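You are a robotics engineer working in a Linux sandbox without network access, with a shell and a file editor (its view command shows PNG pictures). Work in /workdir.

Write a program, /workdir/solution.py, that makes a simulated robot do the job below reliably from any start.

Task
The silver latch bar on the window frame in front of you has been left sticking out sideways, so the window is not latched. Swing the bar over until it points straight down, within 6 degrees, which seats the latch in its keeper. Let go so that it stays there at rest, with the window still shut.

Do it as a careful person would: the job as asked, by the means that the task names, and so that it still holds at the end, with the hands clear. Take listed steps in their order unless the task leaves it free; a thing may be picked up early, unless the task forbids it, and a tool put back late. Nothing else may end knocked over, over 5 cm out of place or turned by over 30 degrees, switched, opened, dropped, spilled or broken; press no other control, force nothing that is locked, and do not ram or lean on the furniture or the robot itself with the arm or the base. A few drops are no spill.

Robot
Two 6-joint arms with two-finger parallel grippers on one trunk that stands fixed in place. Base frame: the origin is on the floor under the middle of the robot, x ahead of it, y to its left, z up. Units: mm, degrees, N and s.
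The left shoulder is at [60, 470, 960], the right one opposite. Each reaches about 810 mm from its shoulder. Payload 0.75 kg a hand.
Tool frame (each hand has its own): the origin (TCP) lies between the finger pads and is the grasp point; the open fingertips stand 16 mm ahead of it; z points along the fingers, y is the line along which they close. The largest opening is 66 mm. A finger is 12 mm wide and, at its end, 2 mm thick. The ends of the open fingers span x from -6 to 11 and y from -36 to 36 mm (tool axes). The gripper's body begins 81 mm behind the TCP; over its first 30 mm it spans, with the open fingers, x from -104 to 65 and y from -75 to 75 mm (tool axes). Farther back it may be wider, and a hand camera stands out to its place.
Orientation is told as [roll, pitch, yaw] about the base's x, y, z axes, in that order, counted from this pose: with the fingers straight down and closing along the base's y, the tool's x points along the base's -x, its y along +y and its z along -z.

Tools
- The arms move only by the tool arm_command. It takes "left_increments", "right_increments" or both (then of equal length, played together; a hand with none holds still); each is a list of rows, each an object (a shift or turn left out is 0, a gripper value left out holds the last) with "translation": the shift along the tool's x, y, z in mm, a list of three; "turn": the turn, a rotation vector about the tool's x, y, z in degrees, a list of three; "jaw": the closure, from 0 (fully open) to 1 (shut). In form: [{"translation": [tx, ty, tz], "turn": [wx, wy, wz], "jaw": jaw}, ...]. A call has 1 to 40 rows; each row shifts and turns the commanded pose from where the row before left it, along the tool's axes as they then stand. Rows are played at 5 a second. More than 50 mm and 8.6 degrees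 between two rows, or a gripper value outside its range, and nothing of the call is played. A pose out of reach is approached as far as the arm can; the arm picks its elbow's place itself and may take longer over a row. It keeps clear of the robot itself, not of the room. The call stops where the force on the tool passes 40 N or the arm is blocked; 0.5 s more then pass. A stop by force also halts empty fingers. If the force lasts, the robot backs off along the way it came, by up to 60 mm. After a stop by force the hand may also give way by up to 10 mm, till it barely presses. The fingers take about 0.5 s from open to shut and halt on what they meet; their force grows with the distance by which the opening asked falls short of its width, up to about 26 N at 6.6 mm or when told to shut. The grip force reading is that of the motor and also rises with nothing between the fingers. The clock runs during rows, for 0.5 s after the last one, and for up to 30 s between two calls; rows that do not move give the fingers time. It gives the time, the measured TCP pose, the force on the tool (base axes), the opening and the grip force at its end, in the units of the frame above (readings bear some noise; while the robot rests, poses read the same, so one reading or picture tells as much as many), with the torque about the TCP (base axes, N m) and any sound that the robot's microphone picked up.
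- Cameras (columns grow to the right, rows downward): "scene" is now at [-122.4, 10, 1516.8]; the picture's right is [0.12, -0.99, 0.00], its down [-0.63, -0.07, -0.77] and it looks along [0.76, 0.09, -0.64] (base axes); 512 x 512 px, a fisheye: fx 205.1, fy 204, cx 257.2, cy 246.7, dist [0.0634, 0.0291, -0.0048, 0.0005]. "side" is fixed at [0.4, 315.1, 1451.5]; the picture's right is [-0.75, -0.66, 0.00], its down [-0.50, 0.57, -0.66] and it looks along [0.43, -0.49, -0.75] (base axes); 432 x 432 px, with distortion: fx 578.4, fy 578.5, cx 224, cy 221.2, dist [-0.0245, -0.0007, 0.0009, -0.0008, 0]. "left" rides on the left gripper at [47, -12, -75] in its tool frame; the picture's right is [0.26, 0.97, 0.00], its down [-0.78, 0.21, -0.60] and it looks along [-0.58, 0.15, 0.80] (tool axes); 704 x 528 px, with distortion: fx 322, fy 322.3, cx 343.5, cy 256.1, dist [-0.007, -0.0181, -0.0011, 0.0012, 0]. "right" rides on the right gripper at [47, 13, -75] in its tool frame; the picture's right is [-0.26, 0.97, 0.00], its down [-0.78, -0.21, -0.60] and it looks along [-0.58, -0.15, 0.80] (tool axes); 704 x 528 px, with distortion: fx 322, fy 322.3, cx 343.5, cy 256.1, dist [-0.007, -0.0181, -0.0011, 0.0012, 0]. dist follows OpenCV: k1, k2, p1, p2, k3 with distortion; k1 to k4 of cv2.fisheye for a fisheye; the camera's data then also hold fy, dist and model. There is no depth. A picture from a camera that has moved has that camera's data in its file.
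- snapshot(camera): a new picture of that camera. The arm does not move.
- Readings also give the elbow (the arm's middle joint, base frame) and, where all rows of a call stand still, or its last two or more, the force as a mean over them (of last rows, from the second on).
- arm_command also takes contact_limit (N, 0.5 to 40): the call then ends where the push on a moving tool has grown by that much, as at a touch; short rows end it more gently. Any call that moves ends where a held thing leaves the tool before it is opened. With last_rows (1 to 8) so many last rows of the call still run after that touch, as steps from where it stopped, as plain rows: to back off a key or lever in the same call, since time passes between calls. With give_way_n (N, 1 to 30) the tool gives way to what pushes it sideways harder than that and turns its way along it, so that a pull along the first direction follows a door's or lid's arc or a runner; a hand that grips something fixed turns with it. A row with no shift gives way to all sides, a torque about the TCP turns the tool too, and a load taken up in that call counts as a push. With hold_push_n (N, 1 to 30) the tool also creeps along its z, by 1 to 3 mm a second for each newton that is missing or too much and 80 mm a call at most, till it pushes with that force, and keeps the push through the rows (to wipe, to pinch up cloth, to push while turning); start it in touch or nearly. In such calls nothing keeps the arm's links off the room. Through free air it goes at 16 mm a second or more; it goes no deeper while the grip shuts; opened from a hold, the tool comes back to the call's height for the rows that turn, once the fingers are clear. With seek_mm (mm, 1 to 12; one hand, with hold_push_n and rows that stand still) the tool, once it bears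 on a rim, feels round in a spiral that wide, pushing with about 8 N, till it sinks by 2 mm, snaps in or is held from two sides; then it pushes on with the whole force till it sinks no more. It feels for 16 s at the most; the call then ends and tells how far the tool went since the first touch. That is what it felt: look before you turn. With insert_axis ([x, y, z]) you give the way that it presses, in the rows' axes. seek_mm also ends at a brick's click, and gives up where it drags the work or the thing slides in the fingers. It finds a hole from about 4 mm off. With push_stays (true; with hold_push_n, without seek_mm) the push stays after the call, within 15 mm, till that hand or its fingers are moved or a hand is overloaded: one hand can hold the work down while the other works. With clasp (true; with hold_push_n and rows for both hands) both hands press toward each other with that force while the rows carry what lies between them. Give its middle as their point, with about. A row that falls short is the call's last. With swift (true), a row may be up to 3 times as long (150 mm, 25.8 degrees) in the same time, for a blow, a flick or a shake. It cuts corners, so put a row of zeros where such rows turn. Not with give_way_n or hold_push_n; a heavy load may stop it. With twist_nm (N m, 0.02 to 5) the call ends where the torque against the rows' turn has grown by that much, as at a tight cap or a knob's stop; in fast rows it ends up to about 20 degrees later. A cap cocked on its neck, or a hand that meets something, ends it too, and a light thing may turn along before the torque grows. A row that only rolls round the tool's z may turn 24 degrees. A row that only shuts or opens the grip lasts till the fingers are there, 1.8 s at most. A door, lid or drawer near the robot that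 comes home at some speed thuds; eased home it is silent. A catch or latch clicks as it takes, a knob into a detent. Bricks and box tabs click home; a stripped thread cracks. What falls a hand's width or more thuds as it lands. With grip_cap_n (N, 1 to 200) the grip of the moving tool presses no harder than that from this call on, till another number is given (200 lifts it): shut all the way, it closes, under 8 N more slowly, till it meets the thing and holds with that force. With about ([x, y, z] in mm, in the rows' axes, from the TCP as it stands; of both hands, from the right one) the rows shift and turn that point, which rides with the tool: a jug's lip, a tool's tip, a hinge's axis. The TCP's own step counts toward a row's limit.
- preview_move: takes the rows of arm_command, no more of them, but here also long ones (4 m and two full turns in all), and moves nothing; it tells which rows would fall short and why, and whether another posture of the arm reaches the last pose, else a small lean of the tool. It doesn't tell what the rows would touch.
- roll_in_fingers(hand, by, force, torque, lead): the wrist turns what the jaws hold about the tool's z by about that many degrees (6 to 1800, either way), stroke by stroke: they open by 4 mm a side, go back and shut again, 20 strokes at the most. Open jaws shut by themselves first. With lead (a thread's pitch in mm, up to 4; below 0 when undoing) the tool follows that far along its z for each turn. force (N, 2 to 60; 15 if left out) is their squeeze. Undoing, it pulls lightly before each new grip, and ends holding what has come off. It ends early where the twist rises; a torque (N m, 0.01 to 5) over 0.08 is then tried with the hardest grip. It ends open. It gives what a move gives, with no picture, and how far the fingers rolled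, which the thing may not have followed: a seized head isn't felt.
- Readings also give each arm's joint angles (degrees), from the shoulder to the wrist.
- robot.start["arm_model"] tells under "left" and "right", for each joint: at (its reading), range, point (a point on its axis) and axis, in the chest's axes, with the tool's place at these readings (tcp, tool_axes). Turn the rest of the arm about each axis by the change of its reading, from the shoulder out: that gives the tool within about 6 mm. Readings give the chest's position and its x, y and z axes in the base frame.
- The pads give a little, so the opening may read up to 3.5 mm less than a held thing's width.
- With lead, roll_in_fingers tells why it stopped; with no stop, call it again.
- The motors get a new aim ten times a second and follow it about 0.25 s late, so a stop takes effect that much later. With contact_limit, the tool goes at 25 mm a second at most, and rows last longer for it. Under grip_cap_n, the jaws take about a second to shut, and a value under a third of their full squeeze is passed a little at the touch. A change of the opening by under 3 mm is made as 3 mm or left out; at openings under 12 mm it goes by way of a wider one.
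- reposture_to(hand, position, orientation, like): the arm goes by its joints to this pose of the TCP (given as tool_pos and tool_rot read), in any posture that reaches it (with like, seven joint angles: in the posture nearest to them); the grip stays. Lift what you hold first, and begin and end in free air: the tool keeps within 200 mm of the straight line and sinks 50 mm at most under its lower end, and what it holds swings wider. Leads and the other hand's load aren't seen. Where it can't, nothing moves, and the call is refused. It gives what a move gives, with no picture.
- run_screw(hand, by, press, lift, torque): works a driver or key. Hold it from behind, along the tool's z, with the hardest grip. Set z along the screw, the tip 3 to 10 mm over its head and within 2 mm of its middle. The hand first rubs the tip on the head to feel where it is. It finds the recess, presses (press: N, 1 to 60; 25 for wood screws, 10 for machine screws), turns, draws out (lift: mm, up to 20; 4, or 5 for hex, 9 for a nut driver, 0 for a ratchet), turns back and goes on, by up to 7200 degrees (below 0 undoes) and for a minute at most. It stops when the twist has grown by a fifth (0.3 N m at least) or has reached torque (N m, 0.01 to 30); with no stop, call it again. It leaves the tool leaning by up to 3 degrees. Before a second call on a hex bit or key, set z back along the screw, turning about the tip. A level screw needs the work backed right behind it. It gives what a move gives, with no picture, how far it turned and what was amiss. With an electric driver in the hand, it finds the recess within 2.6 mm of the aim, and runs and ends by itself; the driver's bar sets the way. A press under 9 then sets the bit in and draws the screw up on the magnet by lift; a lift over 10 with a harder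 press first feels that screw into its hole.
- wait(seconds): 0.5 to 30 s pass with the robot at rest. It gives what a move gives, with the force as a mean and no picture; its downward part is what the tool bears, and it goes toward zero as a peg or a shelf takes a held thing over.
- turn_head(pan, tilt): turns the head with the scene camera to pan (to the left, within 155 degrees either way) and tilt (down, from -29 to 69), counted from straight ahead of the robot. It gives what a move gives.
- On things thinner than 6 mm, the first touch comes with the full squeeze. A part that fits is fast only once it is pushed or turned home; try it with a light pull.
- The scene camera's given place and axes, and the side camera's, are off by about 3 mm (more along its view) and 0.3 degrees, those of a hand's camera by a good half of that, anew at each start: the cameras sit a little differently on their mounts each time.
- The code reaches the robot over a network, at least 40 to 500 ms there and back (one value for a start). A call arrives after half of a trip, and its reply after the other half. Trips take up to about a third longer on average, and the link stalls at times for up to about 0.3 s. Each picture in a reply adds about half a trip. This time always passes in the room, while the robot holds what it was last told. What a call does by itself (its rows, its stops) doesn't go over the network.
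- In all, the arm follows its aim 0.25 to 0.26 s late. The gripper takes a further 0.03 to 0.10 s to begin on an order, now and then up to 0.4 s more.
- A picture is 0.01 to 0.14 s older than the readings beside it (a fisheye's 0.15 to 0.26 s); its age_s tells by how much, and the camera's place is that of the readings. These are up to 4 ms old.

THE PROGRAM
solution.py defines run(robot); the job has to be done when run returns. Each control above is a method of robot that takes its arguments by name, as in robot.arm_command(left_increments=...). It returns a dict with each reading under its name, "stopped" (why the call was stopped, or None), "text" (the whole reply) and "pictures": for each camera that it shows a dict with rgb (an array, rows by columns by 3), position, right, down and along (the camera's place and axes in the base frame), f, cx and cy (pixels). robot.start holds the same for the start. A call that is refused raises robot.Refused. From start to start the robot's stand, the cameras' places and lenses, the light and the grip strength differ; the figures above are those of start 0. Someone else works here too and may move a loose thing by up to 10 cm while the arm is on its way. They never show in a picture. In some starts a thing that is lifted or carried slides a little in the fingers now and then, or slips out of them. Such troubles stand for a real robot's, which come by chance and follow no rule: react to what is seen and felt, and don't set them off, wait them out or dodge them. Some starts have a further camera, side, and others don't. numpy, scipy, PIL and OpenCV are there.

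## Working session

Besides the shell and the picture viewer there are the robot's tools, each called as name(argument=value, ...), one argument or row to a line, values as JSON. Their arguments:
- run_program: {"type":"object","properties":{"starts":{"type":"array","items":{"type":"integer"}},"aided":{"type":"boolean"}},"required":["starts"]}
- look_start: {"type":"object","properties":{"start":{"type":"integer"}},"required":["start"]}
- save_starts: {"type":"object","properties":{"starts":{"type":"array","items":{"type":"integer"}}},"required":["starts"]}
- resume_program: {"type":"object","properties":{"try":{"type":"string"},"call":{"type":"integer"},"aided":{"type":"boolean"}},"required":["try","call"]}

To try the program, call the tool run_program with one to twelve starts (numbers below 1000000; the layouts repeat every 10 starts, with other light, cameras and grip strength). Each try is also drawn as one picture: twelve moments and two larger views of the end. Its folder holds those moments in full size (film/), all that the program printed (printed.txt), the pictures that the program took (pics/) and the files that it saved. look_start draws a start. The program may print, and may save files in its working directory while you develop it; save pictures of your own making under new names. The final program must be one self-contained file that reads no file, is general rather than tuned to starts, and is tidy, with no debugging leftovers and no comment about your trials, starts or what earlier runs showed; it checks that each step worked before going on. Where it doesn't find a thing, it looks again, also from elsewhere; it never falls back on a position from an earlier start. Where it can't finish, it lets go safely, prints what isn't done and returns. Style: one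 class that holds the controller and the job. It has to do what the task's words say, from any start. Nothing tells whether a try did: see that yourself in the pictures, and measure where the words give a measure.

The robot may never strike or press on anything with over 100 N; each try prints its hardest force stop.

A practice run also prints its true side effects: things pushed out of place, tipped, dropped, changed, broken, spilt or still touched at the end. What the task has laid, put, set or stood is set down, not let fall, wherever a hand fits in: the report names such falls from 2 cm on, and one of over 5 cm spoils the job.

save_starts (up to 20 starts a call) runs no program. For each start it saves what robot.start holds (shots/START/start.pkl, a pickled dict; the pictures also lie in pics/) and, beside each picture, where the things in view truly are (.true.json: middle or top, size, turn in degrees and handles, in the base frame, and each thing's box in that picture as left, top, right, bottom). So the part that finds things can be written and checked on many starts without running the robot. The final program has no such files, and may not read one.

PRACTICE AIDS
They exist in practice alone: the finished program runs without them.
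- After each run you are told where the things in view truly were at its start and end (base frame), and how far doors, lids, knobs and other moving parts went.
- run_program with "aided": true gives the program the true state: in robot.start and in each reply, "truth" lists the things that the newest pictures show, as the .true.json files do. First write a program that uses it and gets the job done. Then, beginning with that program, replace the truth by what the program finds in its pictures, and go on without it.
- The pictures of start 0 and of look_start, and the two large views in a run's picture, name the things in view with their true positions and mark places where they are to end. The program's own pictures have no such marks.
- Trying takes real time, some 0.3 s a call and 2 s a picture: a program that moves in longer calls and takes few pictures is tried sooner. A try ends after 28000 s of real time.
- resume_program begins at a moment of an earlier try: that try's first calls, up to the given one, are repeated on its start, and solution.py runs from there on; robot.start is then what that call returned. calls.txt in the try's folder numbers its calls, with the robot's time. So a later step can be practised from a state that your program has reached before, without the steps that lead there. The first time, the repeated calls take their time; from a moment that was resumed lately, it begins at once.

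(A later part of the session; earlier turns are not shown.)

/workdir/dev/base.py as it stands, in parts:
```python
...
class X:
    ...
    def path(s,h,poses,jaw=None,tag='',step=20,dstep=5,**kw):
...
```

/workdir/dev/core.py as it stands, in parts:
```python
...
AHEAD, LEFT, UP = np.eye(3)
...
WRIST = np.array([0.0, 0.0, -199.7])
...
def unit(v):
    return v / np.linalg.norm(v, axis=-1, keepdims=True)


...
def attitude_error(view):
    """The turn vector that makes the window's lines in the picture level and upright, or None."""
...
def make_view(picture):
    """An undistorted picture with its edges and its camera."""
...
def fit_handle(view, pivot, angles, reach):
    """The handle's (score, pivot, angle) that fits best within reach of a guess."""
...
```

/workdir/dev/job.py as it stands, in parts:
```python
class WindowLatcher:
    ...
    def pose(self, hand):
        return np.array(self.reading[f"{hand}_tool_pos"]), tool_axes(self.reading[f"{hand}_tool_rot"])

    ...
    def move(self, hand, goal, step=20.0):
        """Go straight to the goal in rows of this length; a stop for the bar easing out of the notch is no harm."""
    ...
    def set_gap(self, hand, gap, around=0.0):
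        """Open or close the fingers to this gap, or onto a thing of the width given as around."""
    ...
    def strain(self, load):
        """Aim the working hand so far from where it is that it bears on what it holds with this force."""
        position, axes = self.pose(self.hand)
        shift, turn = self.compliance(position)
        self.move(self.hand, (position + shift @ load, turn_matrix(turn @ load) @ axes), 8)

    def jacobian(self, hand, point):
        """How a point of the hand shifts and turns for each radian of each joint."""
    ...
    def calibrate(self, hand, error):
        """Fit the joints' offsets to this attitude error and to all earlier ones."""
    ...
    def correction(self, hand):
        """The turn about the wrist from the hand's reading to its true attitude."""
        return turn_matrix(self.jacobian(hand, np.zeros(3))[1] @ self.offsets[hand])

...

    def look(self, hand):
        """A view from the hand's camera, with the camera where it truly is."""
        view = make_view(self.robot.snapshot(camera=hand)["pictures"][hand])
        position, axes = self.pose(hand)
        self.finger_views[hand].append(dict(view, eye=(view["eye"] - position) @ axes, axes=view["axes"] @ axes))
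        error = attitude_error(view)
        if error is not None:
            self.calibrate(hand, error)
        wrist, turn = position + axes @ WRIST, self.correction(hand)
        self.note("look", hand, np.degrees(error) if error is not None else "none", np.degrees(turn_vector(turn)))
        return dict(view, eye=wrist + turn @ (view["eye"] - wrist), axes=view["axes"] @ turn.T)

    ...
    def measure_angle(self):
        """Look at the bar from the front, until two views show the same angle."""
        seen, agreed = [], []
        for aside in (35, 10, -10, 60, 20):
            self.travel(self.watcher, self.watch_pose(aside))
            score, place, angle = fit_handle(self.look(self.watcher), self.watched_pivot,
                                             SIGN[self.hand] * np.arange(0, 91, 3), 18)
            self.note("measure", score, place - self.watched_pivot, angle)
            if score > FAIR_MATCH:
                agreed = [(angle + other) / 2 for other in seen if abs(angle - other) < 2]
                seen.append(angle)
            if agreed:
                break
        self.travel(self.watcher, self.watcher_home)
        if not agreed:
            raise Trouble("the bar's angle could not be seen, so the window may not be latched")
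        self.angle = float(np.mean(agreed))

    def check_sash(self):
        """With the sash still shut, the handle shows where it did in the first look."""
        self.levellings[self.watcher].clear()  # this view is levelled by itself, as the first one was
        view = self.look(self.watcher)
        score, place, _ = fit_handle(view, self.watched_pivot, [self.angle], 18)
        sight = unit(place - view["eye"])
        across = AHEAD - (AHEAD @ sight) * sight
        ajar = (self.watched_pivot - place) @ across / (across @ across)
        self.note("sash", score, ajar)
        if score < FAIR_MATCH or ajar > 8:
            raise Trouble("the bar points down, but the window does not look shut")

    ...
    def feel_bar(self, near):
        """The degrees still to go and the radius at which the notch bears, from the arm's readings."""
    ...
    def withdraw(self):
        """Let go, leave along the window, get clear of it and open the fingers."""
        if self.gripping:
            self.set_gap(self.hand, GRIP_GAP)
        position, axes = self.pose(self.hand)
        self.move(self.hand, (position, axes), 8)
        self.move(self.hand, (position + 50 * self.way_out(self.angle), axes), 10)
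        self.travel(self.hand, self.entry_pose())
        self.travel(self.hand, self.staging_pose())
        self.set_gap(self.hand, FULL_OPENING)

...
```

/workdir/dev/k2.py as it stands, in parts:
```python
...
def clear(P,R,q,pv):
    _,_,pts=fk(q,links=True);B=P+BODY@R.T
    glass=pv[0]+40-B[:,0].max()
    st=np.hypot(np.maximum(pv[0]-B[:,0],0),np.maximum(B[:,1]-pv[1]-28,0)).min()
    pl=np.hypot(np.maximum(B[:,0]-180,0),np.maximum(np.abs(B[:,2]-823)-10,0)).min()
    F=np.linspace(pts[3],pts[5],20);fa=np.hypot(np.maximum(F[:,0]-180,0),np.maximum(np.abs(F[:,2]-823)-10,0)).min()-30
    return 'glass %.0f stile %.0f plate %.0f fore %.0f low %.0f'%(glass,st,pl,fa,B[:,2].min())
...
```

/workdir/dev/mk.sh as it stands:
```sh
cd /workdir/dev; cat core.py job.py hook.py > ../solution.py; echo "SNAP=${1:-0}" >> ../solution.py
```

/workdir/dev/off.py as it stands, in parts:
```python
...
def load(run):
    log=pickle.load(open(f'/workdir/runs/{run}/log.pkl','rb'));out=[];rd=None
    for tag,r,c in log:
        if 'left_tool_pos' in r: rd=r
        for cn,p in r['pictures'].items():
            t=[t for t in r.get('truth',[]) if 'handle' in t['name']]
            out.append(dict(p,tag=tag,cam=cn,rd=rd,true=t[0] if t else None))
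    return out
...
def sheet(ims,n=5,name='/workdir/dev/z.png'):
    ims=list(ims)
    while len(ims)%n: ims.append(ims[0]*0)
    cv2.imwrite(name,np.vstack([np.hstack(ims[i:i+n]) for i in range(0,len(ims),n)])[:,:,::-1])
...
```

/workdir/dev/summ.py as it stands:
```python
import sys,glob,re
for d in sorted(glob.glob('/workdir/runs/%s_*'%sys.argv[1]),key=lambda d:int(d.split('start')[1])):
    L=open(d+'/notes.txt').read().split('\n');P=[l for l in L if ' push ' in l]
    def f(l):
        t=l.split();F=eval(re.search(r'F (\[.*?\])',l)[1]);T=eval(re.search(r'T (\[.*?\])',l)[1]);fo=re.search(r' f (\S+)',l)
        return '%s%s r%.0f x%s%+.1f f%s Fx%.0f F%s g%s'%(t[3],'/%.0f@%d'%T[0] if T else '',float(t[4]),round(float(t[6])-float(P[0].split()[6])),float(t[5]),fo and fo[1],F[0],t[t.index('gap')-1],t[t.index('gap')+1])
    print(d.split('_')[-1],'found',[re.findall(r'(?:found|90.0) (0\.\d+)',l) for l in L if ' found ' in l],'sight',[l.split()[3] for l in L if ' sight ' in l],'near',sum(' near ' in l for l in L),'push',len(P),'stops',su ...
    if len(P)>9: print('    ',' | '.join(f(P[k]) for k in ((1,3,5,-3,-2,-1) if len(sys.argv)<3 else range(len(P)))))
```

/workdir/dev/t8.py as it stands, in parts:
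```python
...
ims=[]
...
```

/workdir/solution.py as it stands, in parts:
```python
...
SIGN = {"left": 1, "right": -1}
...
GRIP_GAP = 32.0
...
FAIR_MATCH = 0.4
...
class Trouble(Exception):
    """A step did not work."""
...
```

run_program(
  starts=[20,21,22,23,24,25,26,27,28,29,31,32],
)

```text
start 20: the program ran to its end; ended at 74 s after 42 calls; force stops 1, the hardest at 40 N; side effects: none; picture: runs/019_start20/film.png
truly, at the start (base frame, mm): left window handle middle [379.0, -33.0, 768.0], turned to 90.0 degrees (shut 0.0, open 90.0); left window sash middle [455.0, 370.0, 1165.0], turned to 0.0 degrees (shut 0.0, open 80.0)
truly, at the end (base frame, mm): left window handle middle [379.0, -75.0, 727.0], turned to -0.0 degrees (shut 0.0, open 90.0); left window sash middle [455.0, 370.0, 1165.0], turned to 0.0 degrees (shut 0.0, open 80.0)
truly, parts that move: left window handle turns from 0 (shut) to 90 (open) degrees: 90 at the start, -0 to 90 on the way, -0 at the end; left window sash turns from 0 (shut) to 80 (open) degrees: 0 at the start, 0 to 0 on the way, 0 at the end
  !! 31 ['stopped in row 3 (left hand): the force on the tool passed its limit at 40 N (the readings are from after the stop); the commanded pose is now the m
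Latched: the bar stands 0.2 degrees from straight down.

start 21: the program ran to its end; ended at 79 s after 44 calls; force stops 1, the hardest at 40 N; side effects: none; picture: runs/019_start21/film.png
truly, at the start (base frame, mm): left window handle middle [329.0, 17.0, 768.0], turned to 90.0 degrees (shut 0.0, open 90.0); left window sash middle [405.0, 420.0, 1165.0], turned to 0.0 degrees (shut 0.0, open 80.0)
truly, at the end (base frame, mm): left window handle middle [329.0, -25.0, 727.0], turned to -0.0 degrees (shut 0.0, open 90.0); left window sash middle [405.0, 420.0, 1165.0], turned to 0.0 degrees (shut 0.0, open 80.0)
truly, parts that move: left window handle turns from 0 (shut) to 90 (open) degrees: 90 at the start, -0 to 90 on the way, -0 at the end; left window sash turns from 0 (shut) to 80 (open) degrees: 0 at the start, 0 to 0 on the way, 0 at the end
  !! 33 ['stopped in row 3 (left hand): the force on the tool passed its limit at 40 N (the readings are from after the stop); the commanded pose is now the m
Latched: the bar stands 0.0 degrees from straight down.

start 22: the program ran to its end; ended at 68 s after 40 calls; force stops 1, the hardest at 40 N; side effects: none; picture: runs/019_start22/film.png
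truly, at the start (base frame, mm): left window handle middle [329.0, -33.0, 768.0], turned to 90.0 degrees (shut 0.0, open 90.0); left window sash middle [405.0, 370.0, 1165.0], turned to 0.0 degrees (shut 0.0, open 80.0)
truly, at the end (base frame, mm): left window handle middle [329.0, -75.0, 727.0], turned to -0.0 degrees (shut 0.0, open 90.0); left window sash middle [405.0, 370.0, 1165.0], turned to 0.0 degrees (shut 0.0, open 80.0)
truly, parts that move: left window handle turns from 0 (shut) to 90 (open) degrees: 90 at the start, -0 to 90 on the way, -0 at the end; left window sash turns from 0 (shut) to 80 (open) degrees: 0 at the start, 0 to 0 on the way, 0 at the end
  !! 29 ['stopped in row 3 (left hand): the force on the tool passed its limit at 40 N (the readings are from after the stop); the commanded pose is now the m
Latched: the bar stands 0.5 degrees from straight down.

start 23: the program ran to its end; ended at 76 s after 45 calls; force stops 1, the hardest at 40 N; side effects: none; picture: runs/019_start23/film.png
truly, at the start (base frame, mm): left window handle middle [379.0, -33.0, 768.0], turned to 90.0 degrees (shut 0.0, open 90.0); left window sash middle [455.0, 370.0, 1165.0], turned to 0.0 degrees (shut 0.0, open 80.0)
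truly, at the end (base frame, mm): left window handle middle [379.0, -75.0, 727.0], turned to -0.0 degrees (shut 0.0, open 90.0); left window sash middle [455.0, 370.0, 1165.0], turned to 0.0 degrees (shut 0.0, open 80.0)
truly, parts that move: left window handle turns from 0 (shut) to 90 (open) degrees: 90 at the start, -0 to 90 on the way, -0 at the end; left window sash turns from 0 (shut) to 80 (open) degrees: 0 at the start, 0 to 0 on the way, 0 at the end
  !! 26 ['stopped in row 4 (left hand): the held thing left the tool; the commanded pose is now the measured one']
  !! 34 ['stopped in row 3 (left hand): the force on the tool passed its limit at 40 N (the readings are from after the stop); the commanded pose is now the m
Latched: the bar stands 0.4 degrees from straight down.

start 24: the program ran to its end; ended at 68 s after 46 calls; force stops 1, the hardest at 40 N; side effects: none; picture: runs/019_start24/film.png
truly, at the start (base frame, mm): left window handle middle [329.0, 17.0, 768.0], turned to 90.0 degrees (shut 0.0, open 90.0); left window sash middle [405.0, 420.0, 1165.0], turned to 0.0 degrees (shut 0.0, open 80.0)
truly, at the end (base frame, mm): left window handle middle [329.0, -25.0, 727.0], turned to -0.0 degrees (shut 0.0, open 90.0); left window sash middle [405.0, 420.0, 1165.0], turned to 0.0 degrees (shut 0.0, open 80.0)
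truly, parts that move: left window handle turns from 0 (shut) to 90 (open) degrees: 90 at the start, -0 to 90 on the way, -0 at the end; left window sash turns from 0 (shut) to 80 (open) degrees: 0 at the start, 0 to 0 on the way, 0 at the end
  !! 35 ['stopped in row 2 (left hand): the force on the tool passed its limit at 40 N (the readings are from after the stop); the commanded pose is now the m
Latched: the bar stands 0.3 degrees from straight down.

start 25: the program ran to its end; ended at 64 s after 40 calls; force stops 1, the hardest at 40 N; side effects: none; picture: runs/019_start25/film.png
truly, at the start (base frame, mm): left window handle middle [329.0, -33.0, 768.0], turned to 90.0 degrees (shut 0.0, open 90.0); left window sash middle [405.0, 370.0, 1165.0], turned to 0.0 degrees (shut 0.0, open 80.0)
truly, at the end (base frame, mm): left window handle middle [329.0, -75.0, 727.0], turned to -0.0 degrees (shut 0.0, open 90.0); left window sash middle [405.0, 370.0, 1165.0], turned to 0.0 degrees (shut 0.0, open 80.0)
truly, parts that move: left window handle turns from 0 (shut) to 90 (open) degrees: 90 at the start, -0 to 90 on the way, -0 at the end; left window sash turns from 0 (shut) to 80 (open) degrees: 0 at the start, 0 to 0 on the way, 0 at the end
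  !! 29 ['stopped in row 3 (left hand): the force on the tool passed its limit at 40 N (the readings are from after the stop); the commanded pose is now the m
Latched: the bar stands 0.6 degrees from straight down.

start 26: the program ran to its end; ended at 70 s after 48 calls; force stops 1, the hardest at 40 N; side effects: none; picture: runs/019_start26/film.png
truly, at the start (base frame, mm): left window handle middle [379.0, -33.0, 768.0], turned to 90.0 degrees (shut 0.0, open 90.0); left window sash middle [455.0, 370.0, 1165.0], turned to 0.0 degrees (shut 0.0, open 80.0)
truly, at the end (base frame, mm): left window handle middle [379.0, -75.0, 727.0], turned to -0.0 degrees (shut 0.0, open 90.0); left window sash middle [455.0, 370.0, 1165.0], turned to 0.0 degrees (shut 0.0, open 80.0)
truly, parts that move: left window handle turns from 0 (shut) to 90 (open) degrees: 90 at the start, -0 to 90 on the way, -0 at the end; left window sash turns from 0 (shut) to 80 (open) degrees: 0 at the start, 0 to 0 on the way, 0 at the end
  !! 36 ['stopped in row 3 (left hand): the force on the tool passed its limit at 40 N (the readings are from after the stop); the commanded pose is now the m
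  !! 38 ['stopped in row 3 (left hand): the held thing left the tool; the commanded pose is now the measured one']
Latched: the bar stands 0.5 degrees from straight down.

start 27: the program ran to its end; ended at 67 s after 41 calls; force stops 1, the hardest at 40 N; side effects: none; picture: runs/019_start27/film.png
truly, at the start (base frame, mm): left window handle middle [329.0, 17.0, 768.0], turned to 90.0 degrees (shut 0.0, open 90.0); left window sash middle [405.0, 420.0, 1165.0], turned to 0.0 degrees (shut 0.0, open 80.0)
truly, at the end (base frame, mm): left window handle middle [329.0, -25.0, 727.0], turned to -0.0 degrees (shut 0.0, open 90.0); left window sash middle [405.0, 420.0, 1165.0], turned to 0.0 degrees (shut 0.0, open 80.0)
truly, parts that move: left window handle turns from 0 (shut) to 90 (open) degrees: 90 at the start, -0 to 90 on the way, -0 at the end; left window sash turns from 0 (shut) to 80 (open) degrees: 0 at the start, 0 to 0 on the way, 0 at the end
  !! 30 ['heard: thud', 'stopped in row 3 (left hand): the force on the tool passed its limit at 40 N (the readings are from after the stop); the commanded po
Latched: the bar stands 0.5 degrees from straight down.

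start 28: the program ran to its end; ended at 66 s after 41 calls; force stops 1, the hardest at 40 N; side effects: none; picture: runs/019_start28/film.png
truly, at the start (base frame, mm): left window handle middle [329.0, -33.0, 768.0], turned to 90.0 degrees (shut 0.0, open 90.0); left window sash middle [405.0, 370.0, 1165.0], turned to 0.0 degrees (shut 0.0, open 80.0)
truly, at the end (base frame, mm): left window handle middle [329.0, -75.0, 727.0], turned to -0.0 degrees (shut 0.0, open 90.0); left window sash middle [405.0, 370.0, 1165.0], turned to 0.0 degrees (shut 0.0, open 80.0)
truly, parts that move: left window handle turns from 0 (shut) to 90 (open) degrees: 90 at the start, -0 to 90 on the way, -0 at the end; left window sash turns from 0 (shut) to 80 (open) degrees: 0 at the start, 0 to 0 on the way, 0 at the end
  !! 30 ['stopped in row 2 (left hand): the force on the tool passed its limit at 40 N (the readings are from after the stop); the commanded pose is now the m
Latched: the bar stands 0.1 degrees from straight down.

start 29: the program ran to its end; ended at 67 s after 42 calls; force stops 1, the hardest at 40 N; side effects: none; picture: runs/019_start29/film.png
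truly, at the start (base frame, mm): left window handle middle [379.0, -33.0, 768.0], turned to 90.0 degrees (shut 0.0, open 90.0); left window sash middle [455.0, 370.0, 1165.0], turned to 0.0 degrees (shut 0.0, open 80.0)
truly, at the end (base frame, mm): left window handle middle [379.0, -75.0, 727.0], turned to -0.0 degrees (shut 0.0, open 90.0); left window sash middle [455.0, 370.0, 1165.0], turned to 0.0 degrees (shut 0.0, open 80.0)
truly, parts that move: left window handle turns from 0 (shut) to 90 (open) degrees: 90 at the start, -0 to 90 on the way, -0 at the end; left window sash turns from 0 (shut) to 80 (open) degrees: 0 at the start, 0 to 0 on the way, 0 at the end
  !! 31 ['stopped in row 3 (left hand): the force on the tool passed its limit at 40 N (the readings are from after the stop); the commanded pose is now the m
Latched: the bar stands 0.3 degrees from straight down.

start 31: the program ran to its end; ended at 97 s after 51 calls; force stops 1, the hardest at 40 N; side effects: none; picture: runs/019_start31/film.png
truly, at the start (base frame, mm): left window handle middle [329.0, 17.0, 768.0], turned to 90.0 degrees (shut 0.0, open 90.0); left window sash middle [405.0, 420.0, 1165.0], turned to 0.0 degrees (shut 0.0, open 80.0)
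truly, at the end (base frame, mm): left window handle middle [329.0, -25.0, 727.0], turned to 0.0 degrees (shut 0.0, open 90.0); left window sash middle [405.0, 420.0, 1165.0], turned to 0.0 degrees (shut 0.0, open 80.0)
truly, parts that move: left window handle turns from 0 (shut) to 90 (open) degrees: 90 at the start, -0 to 90 on the way, 0 at the end; left window sash turns from 0 (shut) to 80 (open) degrees: 0 at the start, 0 to 0 on the way, 0 at the end
  !! 34 ['stopped in row 1 (left hand): the force on the tool passed its limit at 40 N (the readings are from after the stop); the commanded pose is now the m
Latched: the bar stands 0.6 degrees from straight down.

start 32: the program ran to its end; ended at 73 s after 44 calls; force stops 1, the hardest at 40 N; side effects: none; picture: runs/019_start32/film.png
truly, at the start (base frame, mm): left window handle middle [329.0, -33.0, 768.0], turned to 90.0 degrees (shut 0.0, open 90.0); left window sash middle [405.0, 370.0, 1165.0], turned to 0.0 degrees (shut 0.0, open 80.0)
truly, at the end (base frame, mm): left window handle middle [329.0, -75.0, 727.0], turned to -0.0 degrees (shut 0.0, open 90.0); left window sash middle [405.0, 370.0, 1165.0], turned to -0.0 degrees (shut 0.0, open 80.0)
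truly, parts that move: left window handle turns from 0 (shut) to 90 (open) degrees: 90 at the start, -0 to 90 on the way, -0 at the end; left window sash turns from 0 (shut) to 80 (open) degrees: 0 at the start, 0 to 0 on the way, -0 at the end
  !! 33 ['stopped in row 3 (left hand): the force on the tool passed its limit at 40 N (the readings are from after the stop); the commanded pose is now the m
Latched: the bar stands 0.8 degrees from straight down.
```

```bash
cd /workdir && python3 dev/summ.py 019; grep -h -E " free | sash " runs/019_*/notes.txt | cut -c1-150 | tr '\n' ';'
```

```text
start20 found [['0.6', '0.68']] sight ['0.73', '0.78', '0.74'] near 4 push 15 stops 1 meas [('0.63', '0.36'), ('0.64', '-0.67')]
     85.6 r102 x0+1.7 f1.7 Fx-15 F27 g8.8 | 71.4 r102 x1+0.5 f5.7 Fx-16 F28 g9.0 | 55.1 r102 x2+0.3 f8.1 Fx-14 F29 g9.0 | 3.9 r101 x2+0.1 f6.3 Fx-16 F38 g8.8 | 1.6 r101 x2-0.1 f6.0 Fx-16 F38 g8.8 | 1.4 r101 x2-0.1 f5.3 Fx0 F1 g8.8
start21 found [['0.66', '0.71']] sight ['0.67', '0.74', '0.71'] near 5 push 16 stops 1 meas [('0.76', '0.13'), ('0.73', '-0.17')]
     85.5 r104 x0+0.9 f2.1 Fx-10 F22 g8.8 | 72.1 r104 x1+0.6 f6.8 Fx-8 F23 g8.8 | 57.2 r104 x1+0.7 f10.7 Fx-6 F22 g9.2 | 3.9 r102 x1-0.0 f17.9 Fx-9 F31 g9.9 | 2.0 r102 x1-0.0 f17.6 Fx-8 F30 g9.9 | 0.8 r102 x1+0.5 f17.3 Fx0 F2 g9.5
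start22 found [['0.68', '0.76']] sight ['0.78', '0.81', '0.76'] near 3 push 14 stops 1 meas [('0.77', '0.35'), ('0.73', '0.75')]
     85.8 r100 x0+0.2 f1.7 Fx-14 F30 g8.7 | 73.2 r100 x0+0.1 f6.3 Fx-9 F25 g9.0 | 57.3 r100 x0+0.2 f10.0 Fx-9 F27 g9.0 | 7.1 r98 x0-0.3 f9.0 Fx-10 F35 g9.0 | 3.0 r98 x0-0.3 f7.7 Fx-12 F37 g9.0 | 2.6 r99 x0-0.6 f6.3 Fx2 F4 g9.0
start23 found [['0.61', '0.87']] sight ['0.76', '0.78', '0.74'] near 5 push 16 stops 1 meas [('0.76', '0.02'), ('0.8', '0.85')]
     85.7 r104 x0+1.3 f1.6 Fx-10 F23 g9.9 | 71.7 r104 x0+0.7 f5.4 Fx-8 F20 g9.9 | 55.3 r106 x1+0.9 f7.5 Fx-9 F23 g13.3 | 5.6 r97 x0+1.1 f16.1 Fx-10 F35 g9.6 | 2.6 r97 x0+0.7 f16.4 Fx-12 F35 g9.9 | 1.9 r97 x0+0.8 f15.6 Fx2 F3 g9.9
start24 found [['0.63', '0.79']] sight ['0.72', '0.76', '0.71'] near 6 push 17 stops 1 meas [('0.76', '0.16'), ('0.78', '-0.71')]
     84.2 r105 x0-0.0 f2.0 Fx-10 F23 g9.9 | 70.5 r105 x0-0.1 f6.3 Fx-10 F23 g9.9 | 54.1 r105 x0-0.1 f9.6 Fx-8 F23 g9.9 | 1.6 r105 x-2-0.3 f10.8 Fx-8 F31 g7.5 | 1.2 r105 x-2-0.1 f11.0 Fx-9 F34 g7.5 | 1.3 r106 x-2-0.1 f11.8 Fx-1 F3 g7.5
start25 found [['0.62', '0.86']] sight ['0.72', '0.77', '0.73'] near 3 push 14 stops 1 meas [('0.74', '0.06'), ('0.71', '-1.2')]
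     86.5 r103 x0+1.7 f2.3 Fx-14 F27 g8.9 | 72.3 r103 x2+1.4 f6.4 Fx-10 F23 g9.2 | 57.3 r102 x2+1.3 f9.4 Fx-9 F25 g9.3 | 8.7 r98 x4+0.7 f14.3 Fx-10 F32 g9.3 | 4.7 r98 x5+0.7 f13.2 Fx-11 F33 g9.3 | 2.9 r99 x5+0.6 f12.2 Fx1 F1 g9.6
start26 found [['0.6', '0.84']] sight ['0.7', '0.79', '0.74'] near 7 push 17 stops 1 meas [('0.7', '0.19'), ('0.77', '0.85')]
     83.9 r104 x-1-1.2 f1.5 Fx-12 F24 g9.2 | 69.7 r104 x-1-1.0 f4.6 Fx-11 F25 g9.4 | 54.1 r104 x-2-0.7 f7.2 Fx-9 F25 g9.6 | 3.4 r102 x-4-0.4 f13.8 Fx-10 F34 g9.8 | 1.7 r102 x-4-0.2 f14.0 Fx-10 F35 g9.8 | 0.76 r102 x-4+0.1 f13.9 Fx-1 F2 g12.0
start27 found [['0.62', '0.79']] sight ['0.8', '0.81', '0.72'] near 4 push 14 stops 1 meas [('0.7', '0.08'), ('0.71', '-1.0')]
     84.7 r103 x0+0.2 f2.5 Fx-16 F29 g8.5 | 70.0 r102 x0+0.4 f6.0 Fx-12 F26 g8.8 | 53.7 r102 x0+0.3 f9.2 Fx-12 F28 g9.0 | 6.5 r101 x1+0.1 f9.0 Fx-12 F33 g8.8 | 3.5 r101 x1+0.0 f8.3 Fx-12 F33 g8.7 | 2.0 r101 x1-0.5 f7.6 Fx2 F2 g8.7
start28 found [['0.66', '0.88']] sight ['0.71', '0.63', '0.68'] near 3 push 15 stops 1 meas [('0.8', '0.13'), ('0.77', '-0.28')]
     85.3 r102 x0+0.0 f2.3 Fx-13 F27 g9.8 | 70.7 r100 x0+0.0 f5.5 Fx-9 F23 g9.8 | 53.8 r99 x0+0.0 f7.6 Fx-10 F25 g9.9 | 2.6 r102 x0-0.1 f3.3 Fx-12 F32 g7.8 | 1.6 r103 x0+0.0 f2.9 Fx-11 F33 g7.8 | 1.3 r105 x0+0.0 f3.3 Fx1 F2 g8.2
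start29 found [['0.61', '0.86']] sight ['0.8', '0.82', '0.8'] near 3 push 16 stops 1 meas [('0.78', '-0.45'), ('0.79', '-0.21')]
     85.3 r104 x0+0.6 f1.9 Fx-14 F26 g8.6 | 72.5 r103 x0+0.3 f5.8 Fx-11 F24 g8.8 | 57.8 r102 x1+0.1 f9.6 Fx-10 F23 g8.8 | 4.1 r100 x1+0.4 f16.0 Fx-10 F33 g8.8 | 1.8 r100 x1+0.2 f15.6 Fx-11 F33 g8.8 | 1.7 r100 x2+0.3 f15.0 Fx-1 F3 g9.2
start31 found [['0.7', '0.77']] sight ['0.76', '0.79', '0.74'] near 5 push 17 stops 1 meas [('0.45', '41.9'), ('0.57', '93.5'), ('0.57', '59.1'), ('0.79', '0.09'), ('0.81', '1.1')]
     84.7 r104 x0+0.4 f2.4 Fx-10 F23 g8.6 | 71.1 r104 x0+0.1 f6.2 Fx-8 F21 g9.0 | 55.8 r104 x0+0.3 f11.1 Fx-7 F23 g9.4 | 1.8 r102 x0-0.1 f15.0 Fx-9 F32 g10.1 | 0.79 r102 x0-0.1 f14.8 Fx-10 F38 g10.1 | 0.49 r102 x0-0.4 f15.3 Fx-1 F1 g13.0
start32 found [['0.68', '0.84']] sight ['0.74', '0.79', '0.75'] near 5 push 16 stops 1 meas [('0.76', '0.85'), ('0.81', '0.66')]
     85.8 r104 x0-0.9 f2.2 Fx-11 F26 g8.7 | 73.1 r104 x-1-0.3 f6.4 Fx-9 F25 g8.7 | 59.5 r104 x-1-0.2 f11.4 Fx-8 F24 g8.7 | 3.6 r102 x-2-0.4 f18.1 Fx-9 F35 g9.0 | 2.2 r102 x-2-0.5 f17.3 Fx-8 F35 g9.0 | 2.2 r101 x-2+0.0 f17.3 Fx-1 F4 g9.3
42 sash 0.68 -0.61;44 sash 0.61 5.3;40 sash 0.66 4.3;45 sash 0.76 -2.6;46 sash 0.58 -0.14;40 sash 0.7 0.51;48 sash 0.7 -5.5;41 sash 0.47 1.0;41 sash 0.7 -1.1;42 sash 0.77 -0.63;51 sash 0.59 -0.31;44 sash 0.69 -3.7;
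```

```bash
cd /workdir && grep -E "look|measure|found|sash" runs/019_start31/notes.txt | cut -c1-150; for s in 20 21 22 23 24 25 26 27 28 29 32; do echo $s $(grep -E "look right" runs/019_start$s/notes.txt | cut -d' ' -f4- | sed 's/\] \[.*/]/' | tr '\n' ' ') $(grep measure runs/019_start$s/notes.txt | cut -d' ' -f4- | tr '\n' ' '); done; cd dev; python3 - <<'EOF'
from off import *
P=load('019_start31');ims=[]
for p in P[-6:]:
    v=make_view(p);im=v['rgb'].copy()
    g=cv2.cvtColor(im,cv2.COLOR_RGB2GRAY);L=cv2.createLineSegmentDetector().detect(g)[0].reshape(-1,4)
    for l in L:
        if np.hypot(l[0]-l[2],l[1]-l[3])>25: cv2.line(im,tuple(l[:2].astype(int)),tuple(l[2:].astype(int)),(255,0,0),1)
    ims.append(im)
sheet(ims,3)
EOF
```

```text
2 look left [-2.6 -2.5  0.6] [-2.6 -2.5  0.6]
4 look right [ 1.3  4.7 -1.6] [ 1.3  4.7 -1.6]
4 found 0.7 [376.8 -21.7 769.8] 90.0 0.77 [352.4 -14.4 764.3] 90.0
7 look left [-2.2  1.9 -2.3] [-2.2  1.8 -2.3]
9 look left [-2.9  0.9 -1.9] [-2.8  1.  -2. ]
11 look left [-3.1  0.5 -1.6] [-3.1  0.6 -1.7]
  !! 34 ['stopped in row 1 (left hand): the force on the tool passed its limit at 40 N (the readings are from after the stop); the commanded pose is n
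41 look right [ 0.9 -2.4 -1. ] [ 0.9 -2.4 -0.9]
41 measure 0.45 [16.3 -2.4  3.2] 41.9
43 look right [ 0.1 -1.4 -1.2] [ 0.1 -1.4 -1.2]
43 measure 0.57 [14.9 -7.1 -6. ] 93.5
45 look right [ 0.7  5.  -0.7] [ 0.1 -1.4 -1.3]
45 measure 0.57 [  1.6   8.7 -13.4] 59.1
47 look right [ 0.8  4.7 -1.4] [ 0.8  4.8 -1.4]
47 measure 0.79 [-5.9 -4.1  6.6] 0.09
49 look right [ 0.8  5.2 -0.9] [ 0.7  4.9 -0.9]
49 measure 0.81 [  1.4  -1.3 -14.1] 1.1
51 look right [ 1.2  4.8 -1.6] [ 1.2  4.8 -1.6]
51 sash 0.59 -0.31
20 [-2. 2.5 1.1] [-2.2 0.2 1.1] [-2.3 0.2 1.1] [-2. 2.5 1.1] 31 ['stopped in row 3 (left hand): the force on the tool passed its limit at 40 N (the readings are from after the stop); the commanded pose is now the measured one'] [12.1 -0.3 15.3] 0.36 [ 4.7 0.7 10.6] -0.67
21 [ 1.1 4.7 -1.5] [ 0.6 4.9 -1.1] [ 0.3 3.5 -1. ] [ 1.1 4.7 -1.6] 33 ['stopped in row 3 (left hand): the force on the tool passed its limit at 40 N (the readings are from after the stop); the commanded pose is now the measured one'] [-10.2 0.2 10.6] 0.13 [-11.4 1.5 10.8] -0.17
22 [-1.5 2. -3.9] [-1.6 -0.7 -3.9] [-1.8 0.5 -3.9] [-1.5 2. -3.9] 29 ['stopped in row 3 (left hand): the force on the tool passed its limit at 40 N (the readings are from after the stop); the commanded pose is now the measured one'] [-8.8 1.5 11.7] 0.35 [ 14.8 2.3 -11.5] 0.75
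23 [ 3.2 1.7 -2.4] [ 3.1 1.3 -2.3] [ 3.1 1.8 -2.2] [ 3.2 1.7 -2.5] 26 ['stopped in row 4 (left hand): the held thing left the tool; the commanded pose is now the measured one'] 34 ['stopped in row 3 (left hand): the force on the tool passed its limit at 40 N (the readings are from after the stop); the commanded pose is now the measured one'] [-2.9 -0.2 12.8] 0.02 [ 5.2 1.8 -9.8] 0.85
24 [-1.9 -1.3 1.1] [-1.7 -2.4 1. ] [-1.7 -2. 0.9] [-1.7 -1.6 1.2] 35 ['stopped in row 2 (left hand): the force on the tool passed its limit at 40 N (the readings are from after the stop); the commanded pose is now the measured one'] [-8. -3.1 14.5] 0.16 [ 16. 0.3 -21.1] -0.71
25 [ 0.1 -2.8 1.9] [ 0.1 -3.2 1.8] [ 0.2 -3. 1.8] [ 0.1 -2.8 1.9] 29 ['stopped in row 3 (left hand): the force on the tool passed its limit at 40 N (the readings are from after the stop); the commanded pose is now the measured one'] [-5. 0.4 9.3] 0.06 [ 10. 2.4 -16.7] -1.2
26 [ 0.9 -0.8 -0.5] [ 1.1 -1.5 -0.4] [ 1.1 -1.4 -0.5] [ 0.9 -1. -0.4] 36 ['stopped in row 3 (left hand): the force on the tool passed its limit at 40 N (the readings are from after the stop); the commanded pose is now the measured one'] 38 ['stopped in row 3 (left hand): the held thing left the tool; the commanded pose is now the measured one'] [-7.6 1.8 11.1] 0.19 [10.4 6. -9. ] 0.85
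27 [-0. -0.2 -1.2] [ 0.1 -2.5 -1.2] [ 0.1 0.2 -1.2] [-0. -0.2 -1.2] 30 ['heard: thud', 'stopped in row 3 (left hand): the force on the tool passed its limit at 40 N (the readings are from after the stop); the commanded pose is now the measured one'] [-5.4 -0.6 9.4] 0.08 [ 9.9 1.4 -20.2] -1.0
28 [ 0.2 -1.3 1.5] [ 0.3 -1.2 1.5] [ 0.3 -1.3 1.4] [ 0.3 -1.3 1.5] 30 ['stopped in row 2 (left hand): the force on the tool passed its limit at 40 N (the readings are from after the stop); the commanded pose is now the measured one'] [-7.4 -3.1 9.3] 0.13 [-7.4 -2.1 9.4] -0.28
29 [-1.9 -1.3 1.6] [-1.9 0.4 1.7] [-1.9 0.3 1.6] [-1.9 -1.2 1.6] 31 ['stopped in row 3 (left hand): the force on the tool passed its limit at 40 N (the readings are from after the stop); the commanded pose is now the measured one'] [-16. 0.8 -5.8] -0.45 [-16.6 1.4 -5.5] -0.21
32 [-1.8 2.3 -4.1] [-1.7 0.2 -3.9] [-1.8 0.1 -3.9] [-1.6 2. -4. ] 33 ['stopped in row 3 (left hand): the force on the tool passed its limit at 40 N (the readings are from after the stop); the commanded pose is now the measured one'] [ 21.5 5.8 -11.9] 0.85 [ 23.4 4.6 -13.5] 0.66
```

View /workdir/dev/z.png

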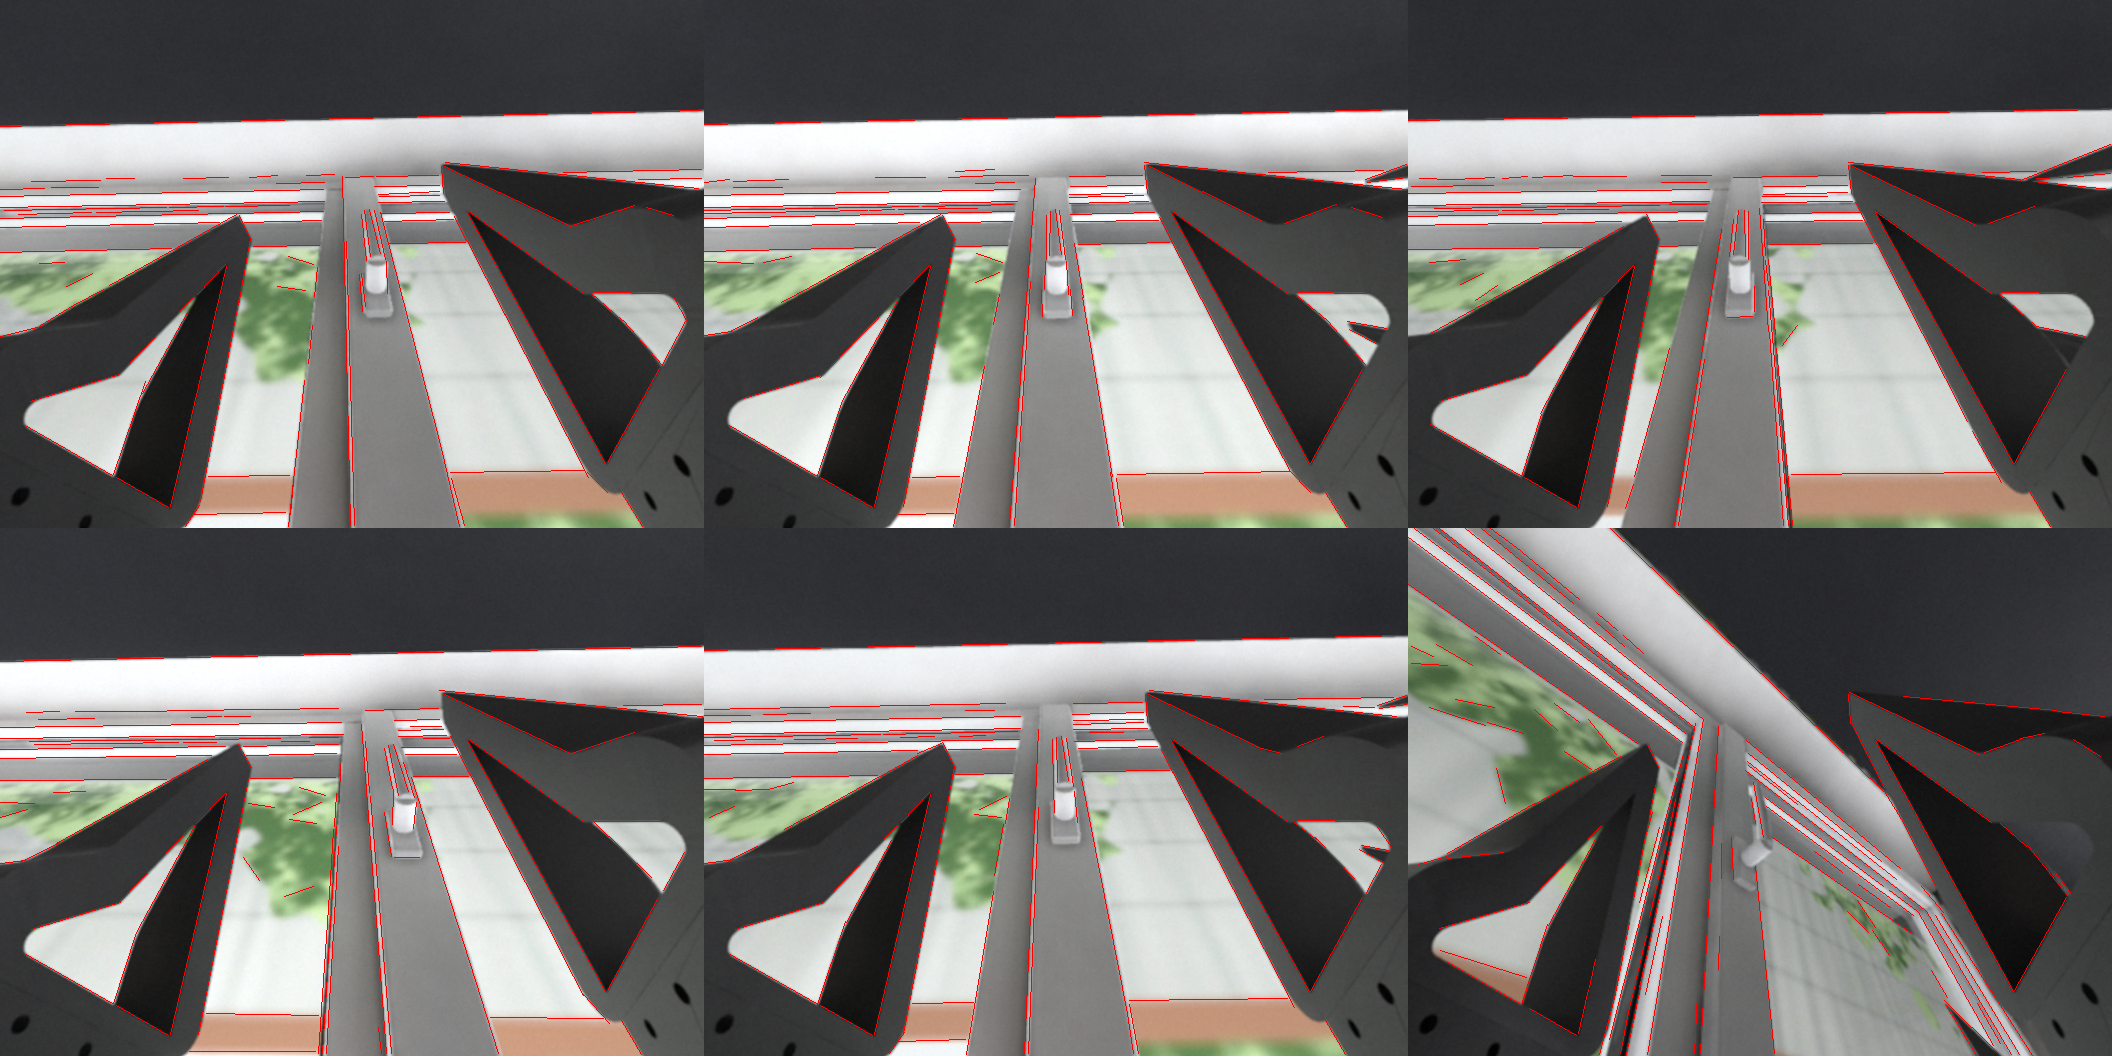

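```bash
cd /workdir/dev && cat > t15.py <<'EOF'
from off import *
import glob,os,time
from multiprocessing import Pool
exec(open('job.py').read())
def one(d):
    cv2.setNumThreads(1)
    run=os.path.basename(d);P=[p for p in load(run) if p['cam']=='right']
    class R: start=pickle.load(open('/workdir/shots/5/start.pkl','rb'))
    w=WindowLatcher(R())
    def look(p,cal):
        w.reading=dict(R.start,**p['rd']);v=make_view(p);pos,ax=w.pose('right')
        if cal: w.calibrate('right',attitude_error(v))
        wr,t=pos+ax@WRIST,w.correction('right')
        return dict(v,eye=wr+t@(v['eye']-wr),axes=v['axes']@t.T)
    v0=look(P[0],True);l=[l for l in open(d+'/notes.txt') if ' found ' in l][0]
    g=np.array(l.split('[')[2].split(']')[0].split(),float);s=run
    for p in P[1:-1][-3:]:
        t=time.time();v=look(p,False);sc,q,a=fit_handle(v,g,np.arange(0,91,3),24);si=unit(g-v['eye']);e=q-g
        s+=' | %.2f %5.1f off %4.1f dep %5.1f %.0fs'%(sc,a,np.linalg.norm(e-(e@si)*si),e@si,time.time()-t)
    for cal in (False,True):
        if cal: w.levellings['right'].clear()
        v=look(P[-1],cal)
        for reach in (12,18):
            sc,q,a=fit_handle(v,g,[0.],reach);sight=unit(q-v['eye']);ac=AHEAD-(AHEAD@sight)*sight
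            s+=' S %.2f %4.1f'%(sc,(g-q)@ac/(ac@ac))
    return s
if __name__=='__main__':
    for s in Pool(4).map(one,sorted(glob.glob('/workdir/runs/01[89]_*'))): print(s)
EOF
nproc; OMP_NUM_THREADS=1 OPENBLAS_NUM_THREADS=1 python3 t15.py
```

```text
2
018_start12 | 0.77   0.4 off  2.2 dep -10.1 8s | 0.77  -0.7 off  5.0 dep  26.3 8s S 0.77 -1.4 S 0.76 -1.5 S 0.77 -1.0 S 0.76 -1.4
018_start3 | 0.81  69.8 off  2.9 dep  -1.1 6s | 0.70  -1.4 off  4.6 dep  23.1 7s | 0.71   1.0 off  5.1 dep  12.6 7s S 0.70 -1.4 S 0.70 -1.8 S 0.70 -1.2 S 0.71 -1.5
018_start5 | 0.67  68.9 off  0.8 dep   0.2 8s | 0.76   0.3 off  2.8 dep -11.5 8s | 0.72  -0.9 off  3.7 dep  18.6 8s S 0.70 -1.9 S 0.70 -1.8 S 0.70 -1.5 S 0.70 -1.3
018_start8 | 0.74   0.3 off  2.2 dep  -7.7 8s | 0.78  -1.2 off  2.8 dep  14.4 8s S 0.65 -1.8 S 0.65 -1.5 S 0.65 -1.9 S 0.65 -1.7
019_start20 | 0.67   0.2 off  3.0 dep -12.9 7s | 0.67  -0.1 off  2.5 dep -13.8 6s S 0.67 -2.1 S 0.67 -1.4 S 0.67 -0.9 S 0.67 -1.6
019_start21 | 0.76   0.1 off  2.0 dep -14.0 7s | 0.72   1.0 off  8.3 dep   9.8 7s S 0.58 -0.1 S 0.60  5.4 S 0.62  5.4 S 0.61  5.3
019_start22 | 0.77   0.3 off  3.3 dep -15.0 7s | 0.77  -0.1 off  3.5 dep -11.5 7s S 0.71 -1.3 S 0.71 -1.2 S 0.71 -1.2 S 0.71 -1.3
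019_start23 | 0.78   0.0 off  2.7 dep -16.1 6s | 0.80   0.8 off  5.2 dep  10.7 6s S 0.74 -1.6 S 0.75 -1.7 S 0.74 -1.8 S 0.75 -1.7
019_start24 | 0.74  -0.7 off  3.5 dep  -6.2 7s | 0.76  -1.3 off  3.6 dep   7.4 7s S 0.57  0.6 S 0.60  1.5 S 0.56 -1.8 S 0.59 -0.7
019_start25 | 0.73  -0.7 off  4.2 dep  -4.4 7s | 0.72   0.7 off  5.5 dep  27.2 8s S 0.70 -0.9 S 0.70 -0.6 S 0.70 -0.9 S 0.70 -0.6
019_start26 | 0.69   0.2 off  3.8 dep -14.1 6s | 0.77   0.7 off  5.8 dep  11.2 6s S 0.71 -2.6 S 0.71 -2.1 S 0.72 -3.9 S 0.71 -3.6
019_start27 | 0.70   0.1 off  1.8 dep -10.2 7s | 0.70   0.6 off  5.0 dep  21.5 7s S 0.47 -0.1 S 0.49  0.3 S 0.47  0.2 S 0.49  0.6
019_start28 | 0.80   0.1 off  2.2 dep -13.0 7s | 0.81   1.0 off  5.3 dep   9.8 7s S 0.70 -1.7 S 0.68 -2.0 S 0.70 -1.5 S 0.70 -1.3
019_start29 | 0.75  -0.6 off  3.2 dep   7.1 6s | 0.75   0.1 off  3.9 dep -12.0 6s S 0.76 -2.2 S 0.76 -1.9 S 0.76 -1.5 S 0.76 -1.7
019_start31 | 0.71   0.9 off  9.6 dep  19.1 7s | 0.80   0.1 off  2.9 dep -11.7 6s | 0.76   0.6 off  8.6 dep   4.2 3s S 0.49 -1.4 S 0.56  0.0 S 0.47  5.7 S 0.56  0.6
019_start32 | 0.81  -0.0 off  1.6 dep -12.0 7s | 0.78   0.8 off  4.7 dep   9.3 5s S 0.75 -0.9 S 0.74 -1.1 S 0.74 -2.6 S 0.75 -2.7
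```

```bash
cd /workdir/dev && python3 - <<'EOF'
s=open('job.py').read()
def rep(a,b):
    global s
    assert s.count(a)==1,a
    s=s.replace(a,b)
rep('''    def look(self, hand):
        """A view from the hand's camera, with the camera where it truly is."""
''','''    def look(self, hand, level=True):
        """A view from the hand's camera, with the camera where it truly is; with level, it improves the calibration."""
''')
rep('''        error = attitude_error(view)
''','''        error = attitude_error(view) if level else None
''')
rep('''            score, place, angle = fit_handle(self.look(self.watcher), self.watched_pivot,
                                             SIGN[self.hand] * np.arange(0, 91, 3), 18)
''','''            view = self.look(self.watcher, level=False)  # from the front, the window's lines hardly show the pitch
            score, place, angle = fit_handle(view, self.watched_pivot, SIGN[self.hand] * np.arange(0, 91, 3), 18)
''')
rep('''        self.levellings[self.watcher].clear()  # this view is levelled by itself, as the first one was
        view = self.look(self.watcher)
''','''        view = self.look(self.watcher, level=False)
''')
rep('''        if score < FAIR_MATCH or ajar > 8:''','''        if ajar > 8:''')
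rep('''        if self.gripping:
            self.set_gap(self.hand, GRIP_GAP)
        position, axes = self.pose(self.hand)
        self.move(self.hand, (position, axes), 8)
''','''        position, axes = self.pose(self.hand)
        self.move(self.hand, (position, axes), 8)
        if self.gripping:
            self.set_gap(self.hand, GRIP_GAP)
''')
open('job.py','w').write(s)
EOF
cat > both.py <<'EOF'

_bear=WindowLatcher.bear
def _b(self,goal,radius,f,sh,step):
    if not getattr(self,'jam',0) and goal>55: sh=-3
    r=_bear(self,goal,radius,f,sh,step)
    if not r: self.jam=1
    if goal<14 and not getattr(self,'cut',0):
        self.cut=1;self.feel_bar(goal);raise Trouble('test cut')
    return r
WindowLatcher.bear=_b
EOF
./mk.sh 0; cat both.py >> ../solution.py
```

```text
(no output)
```

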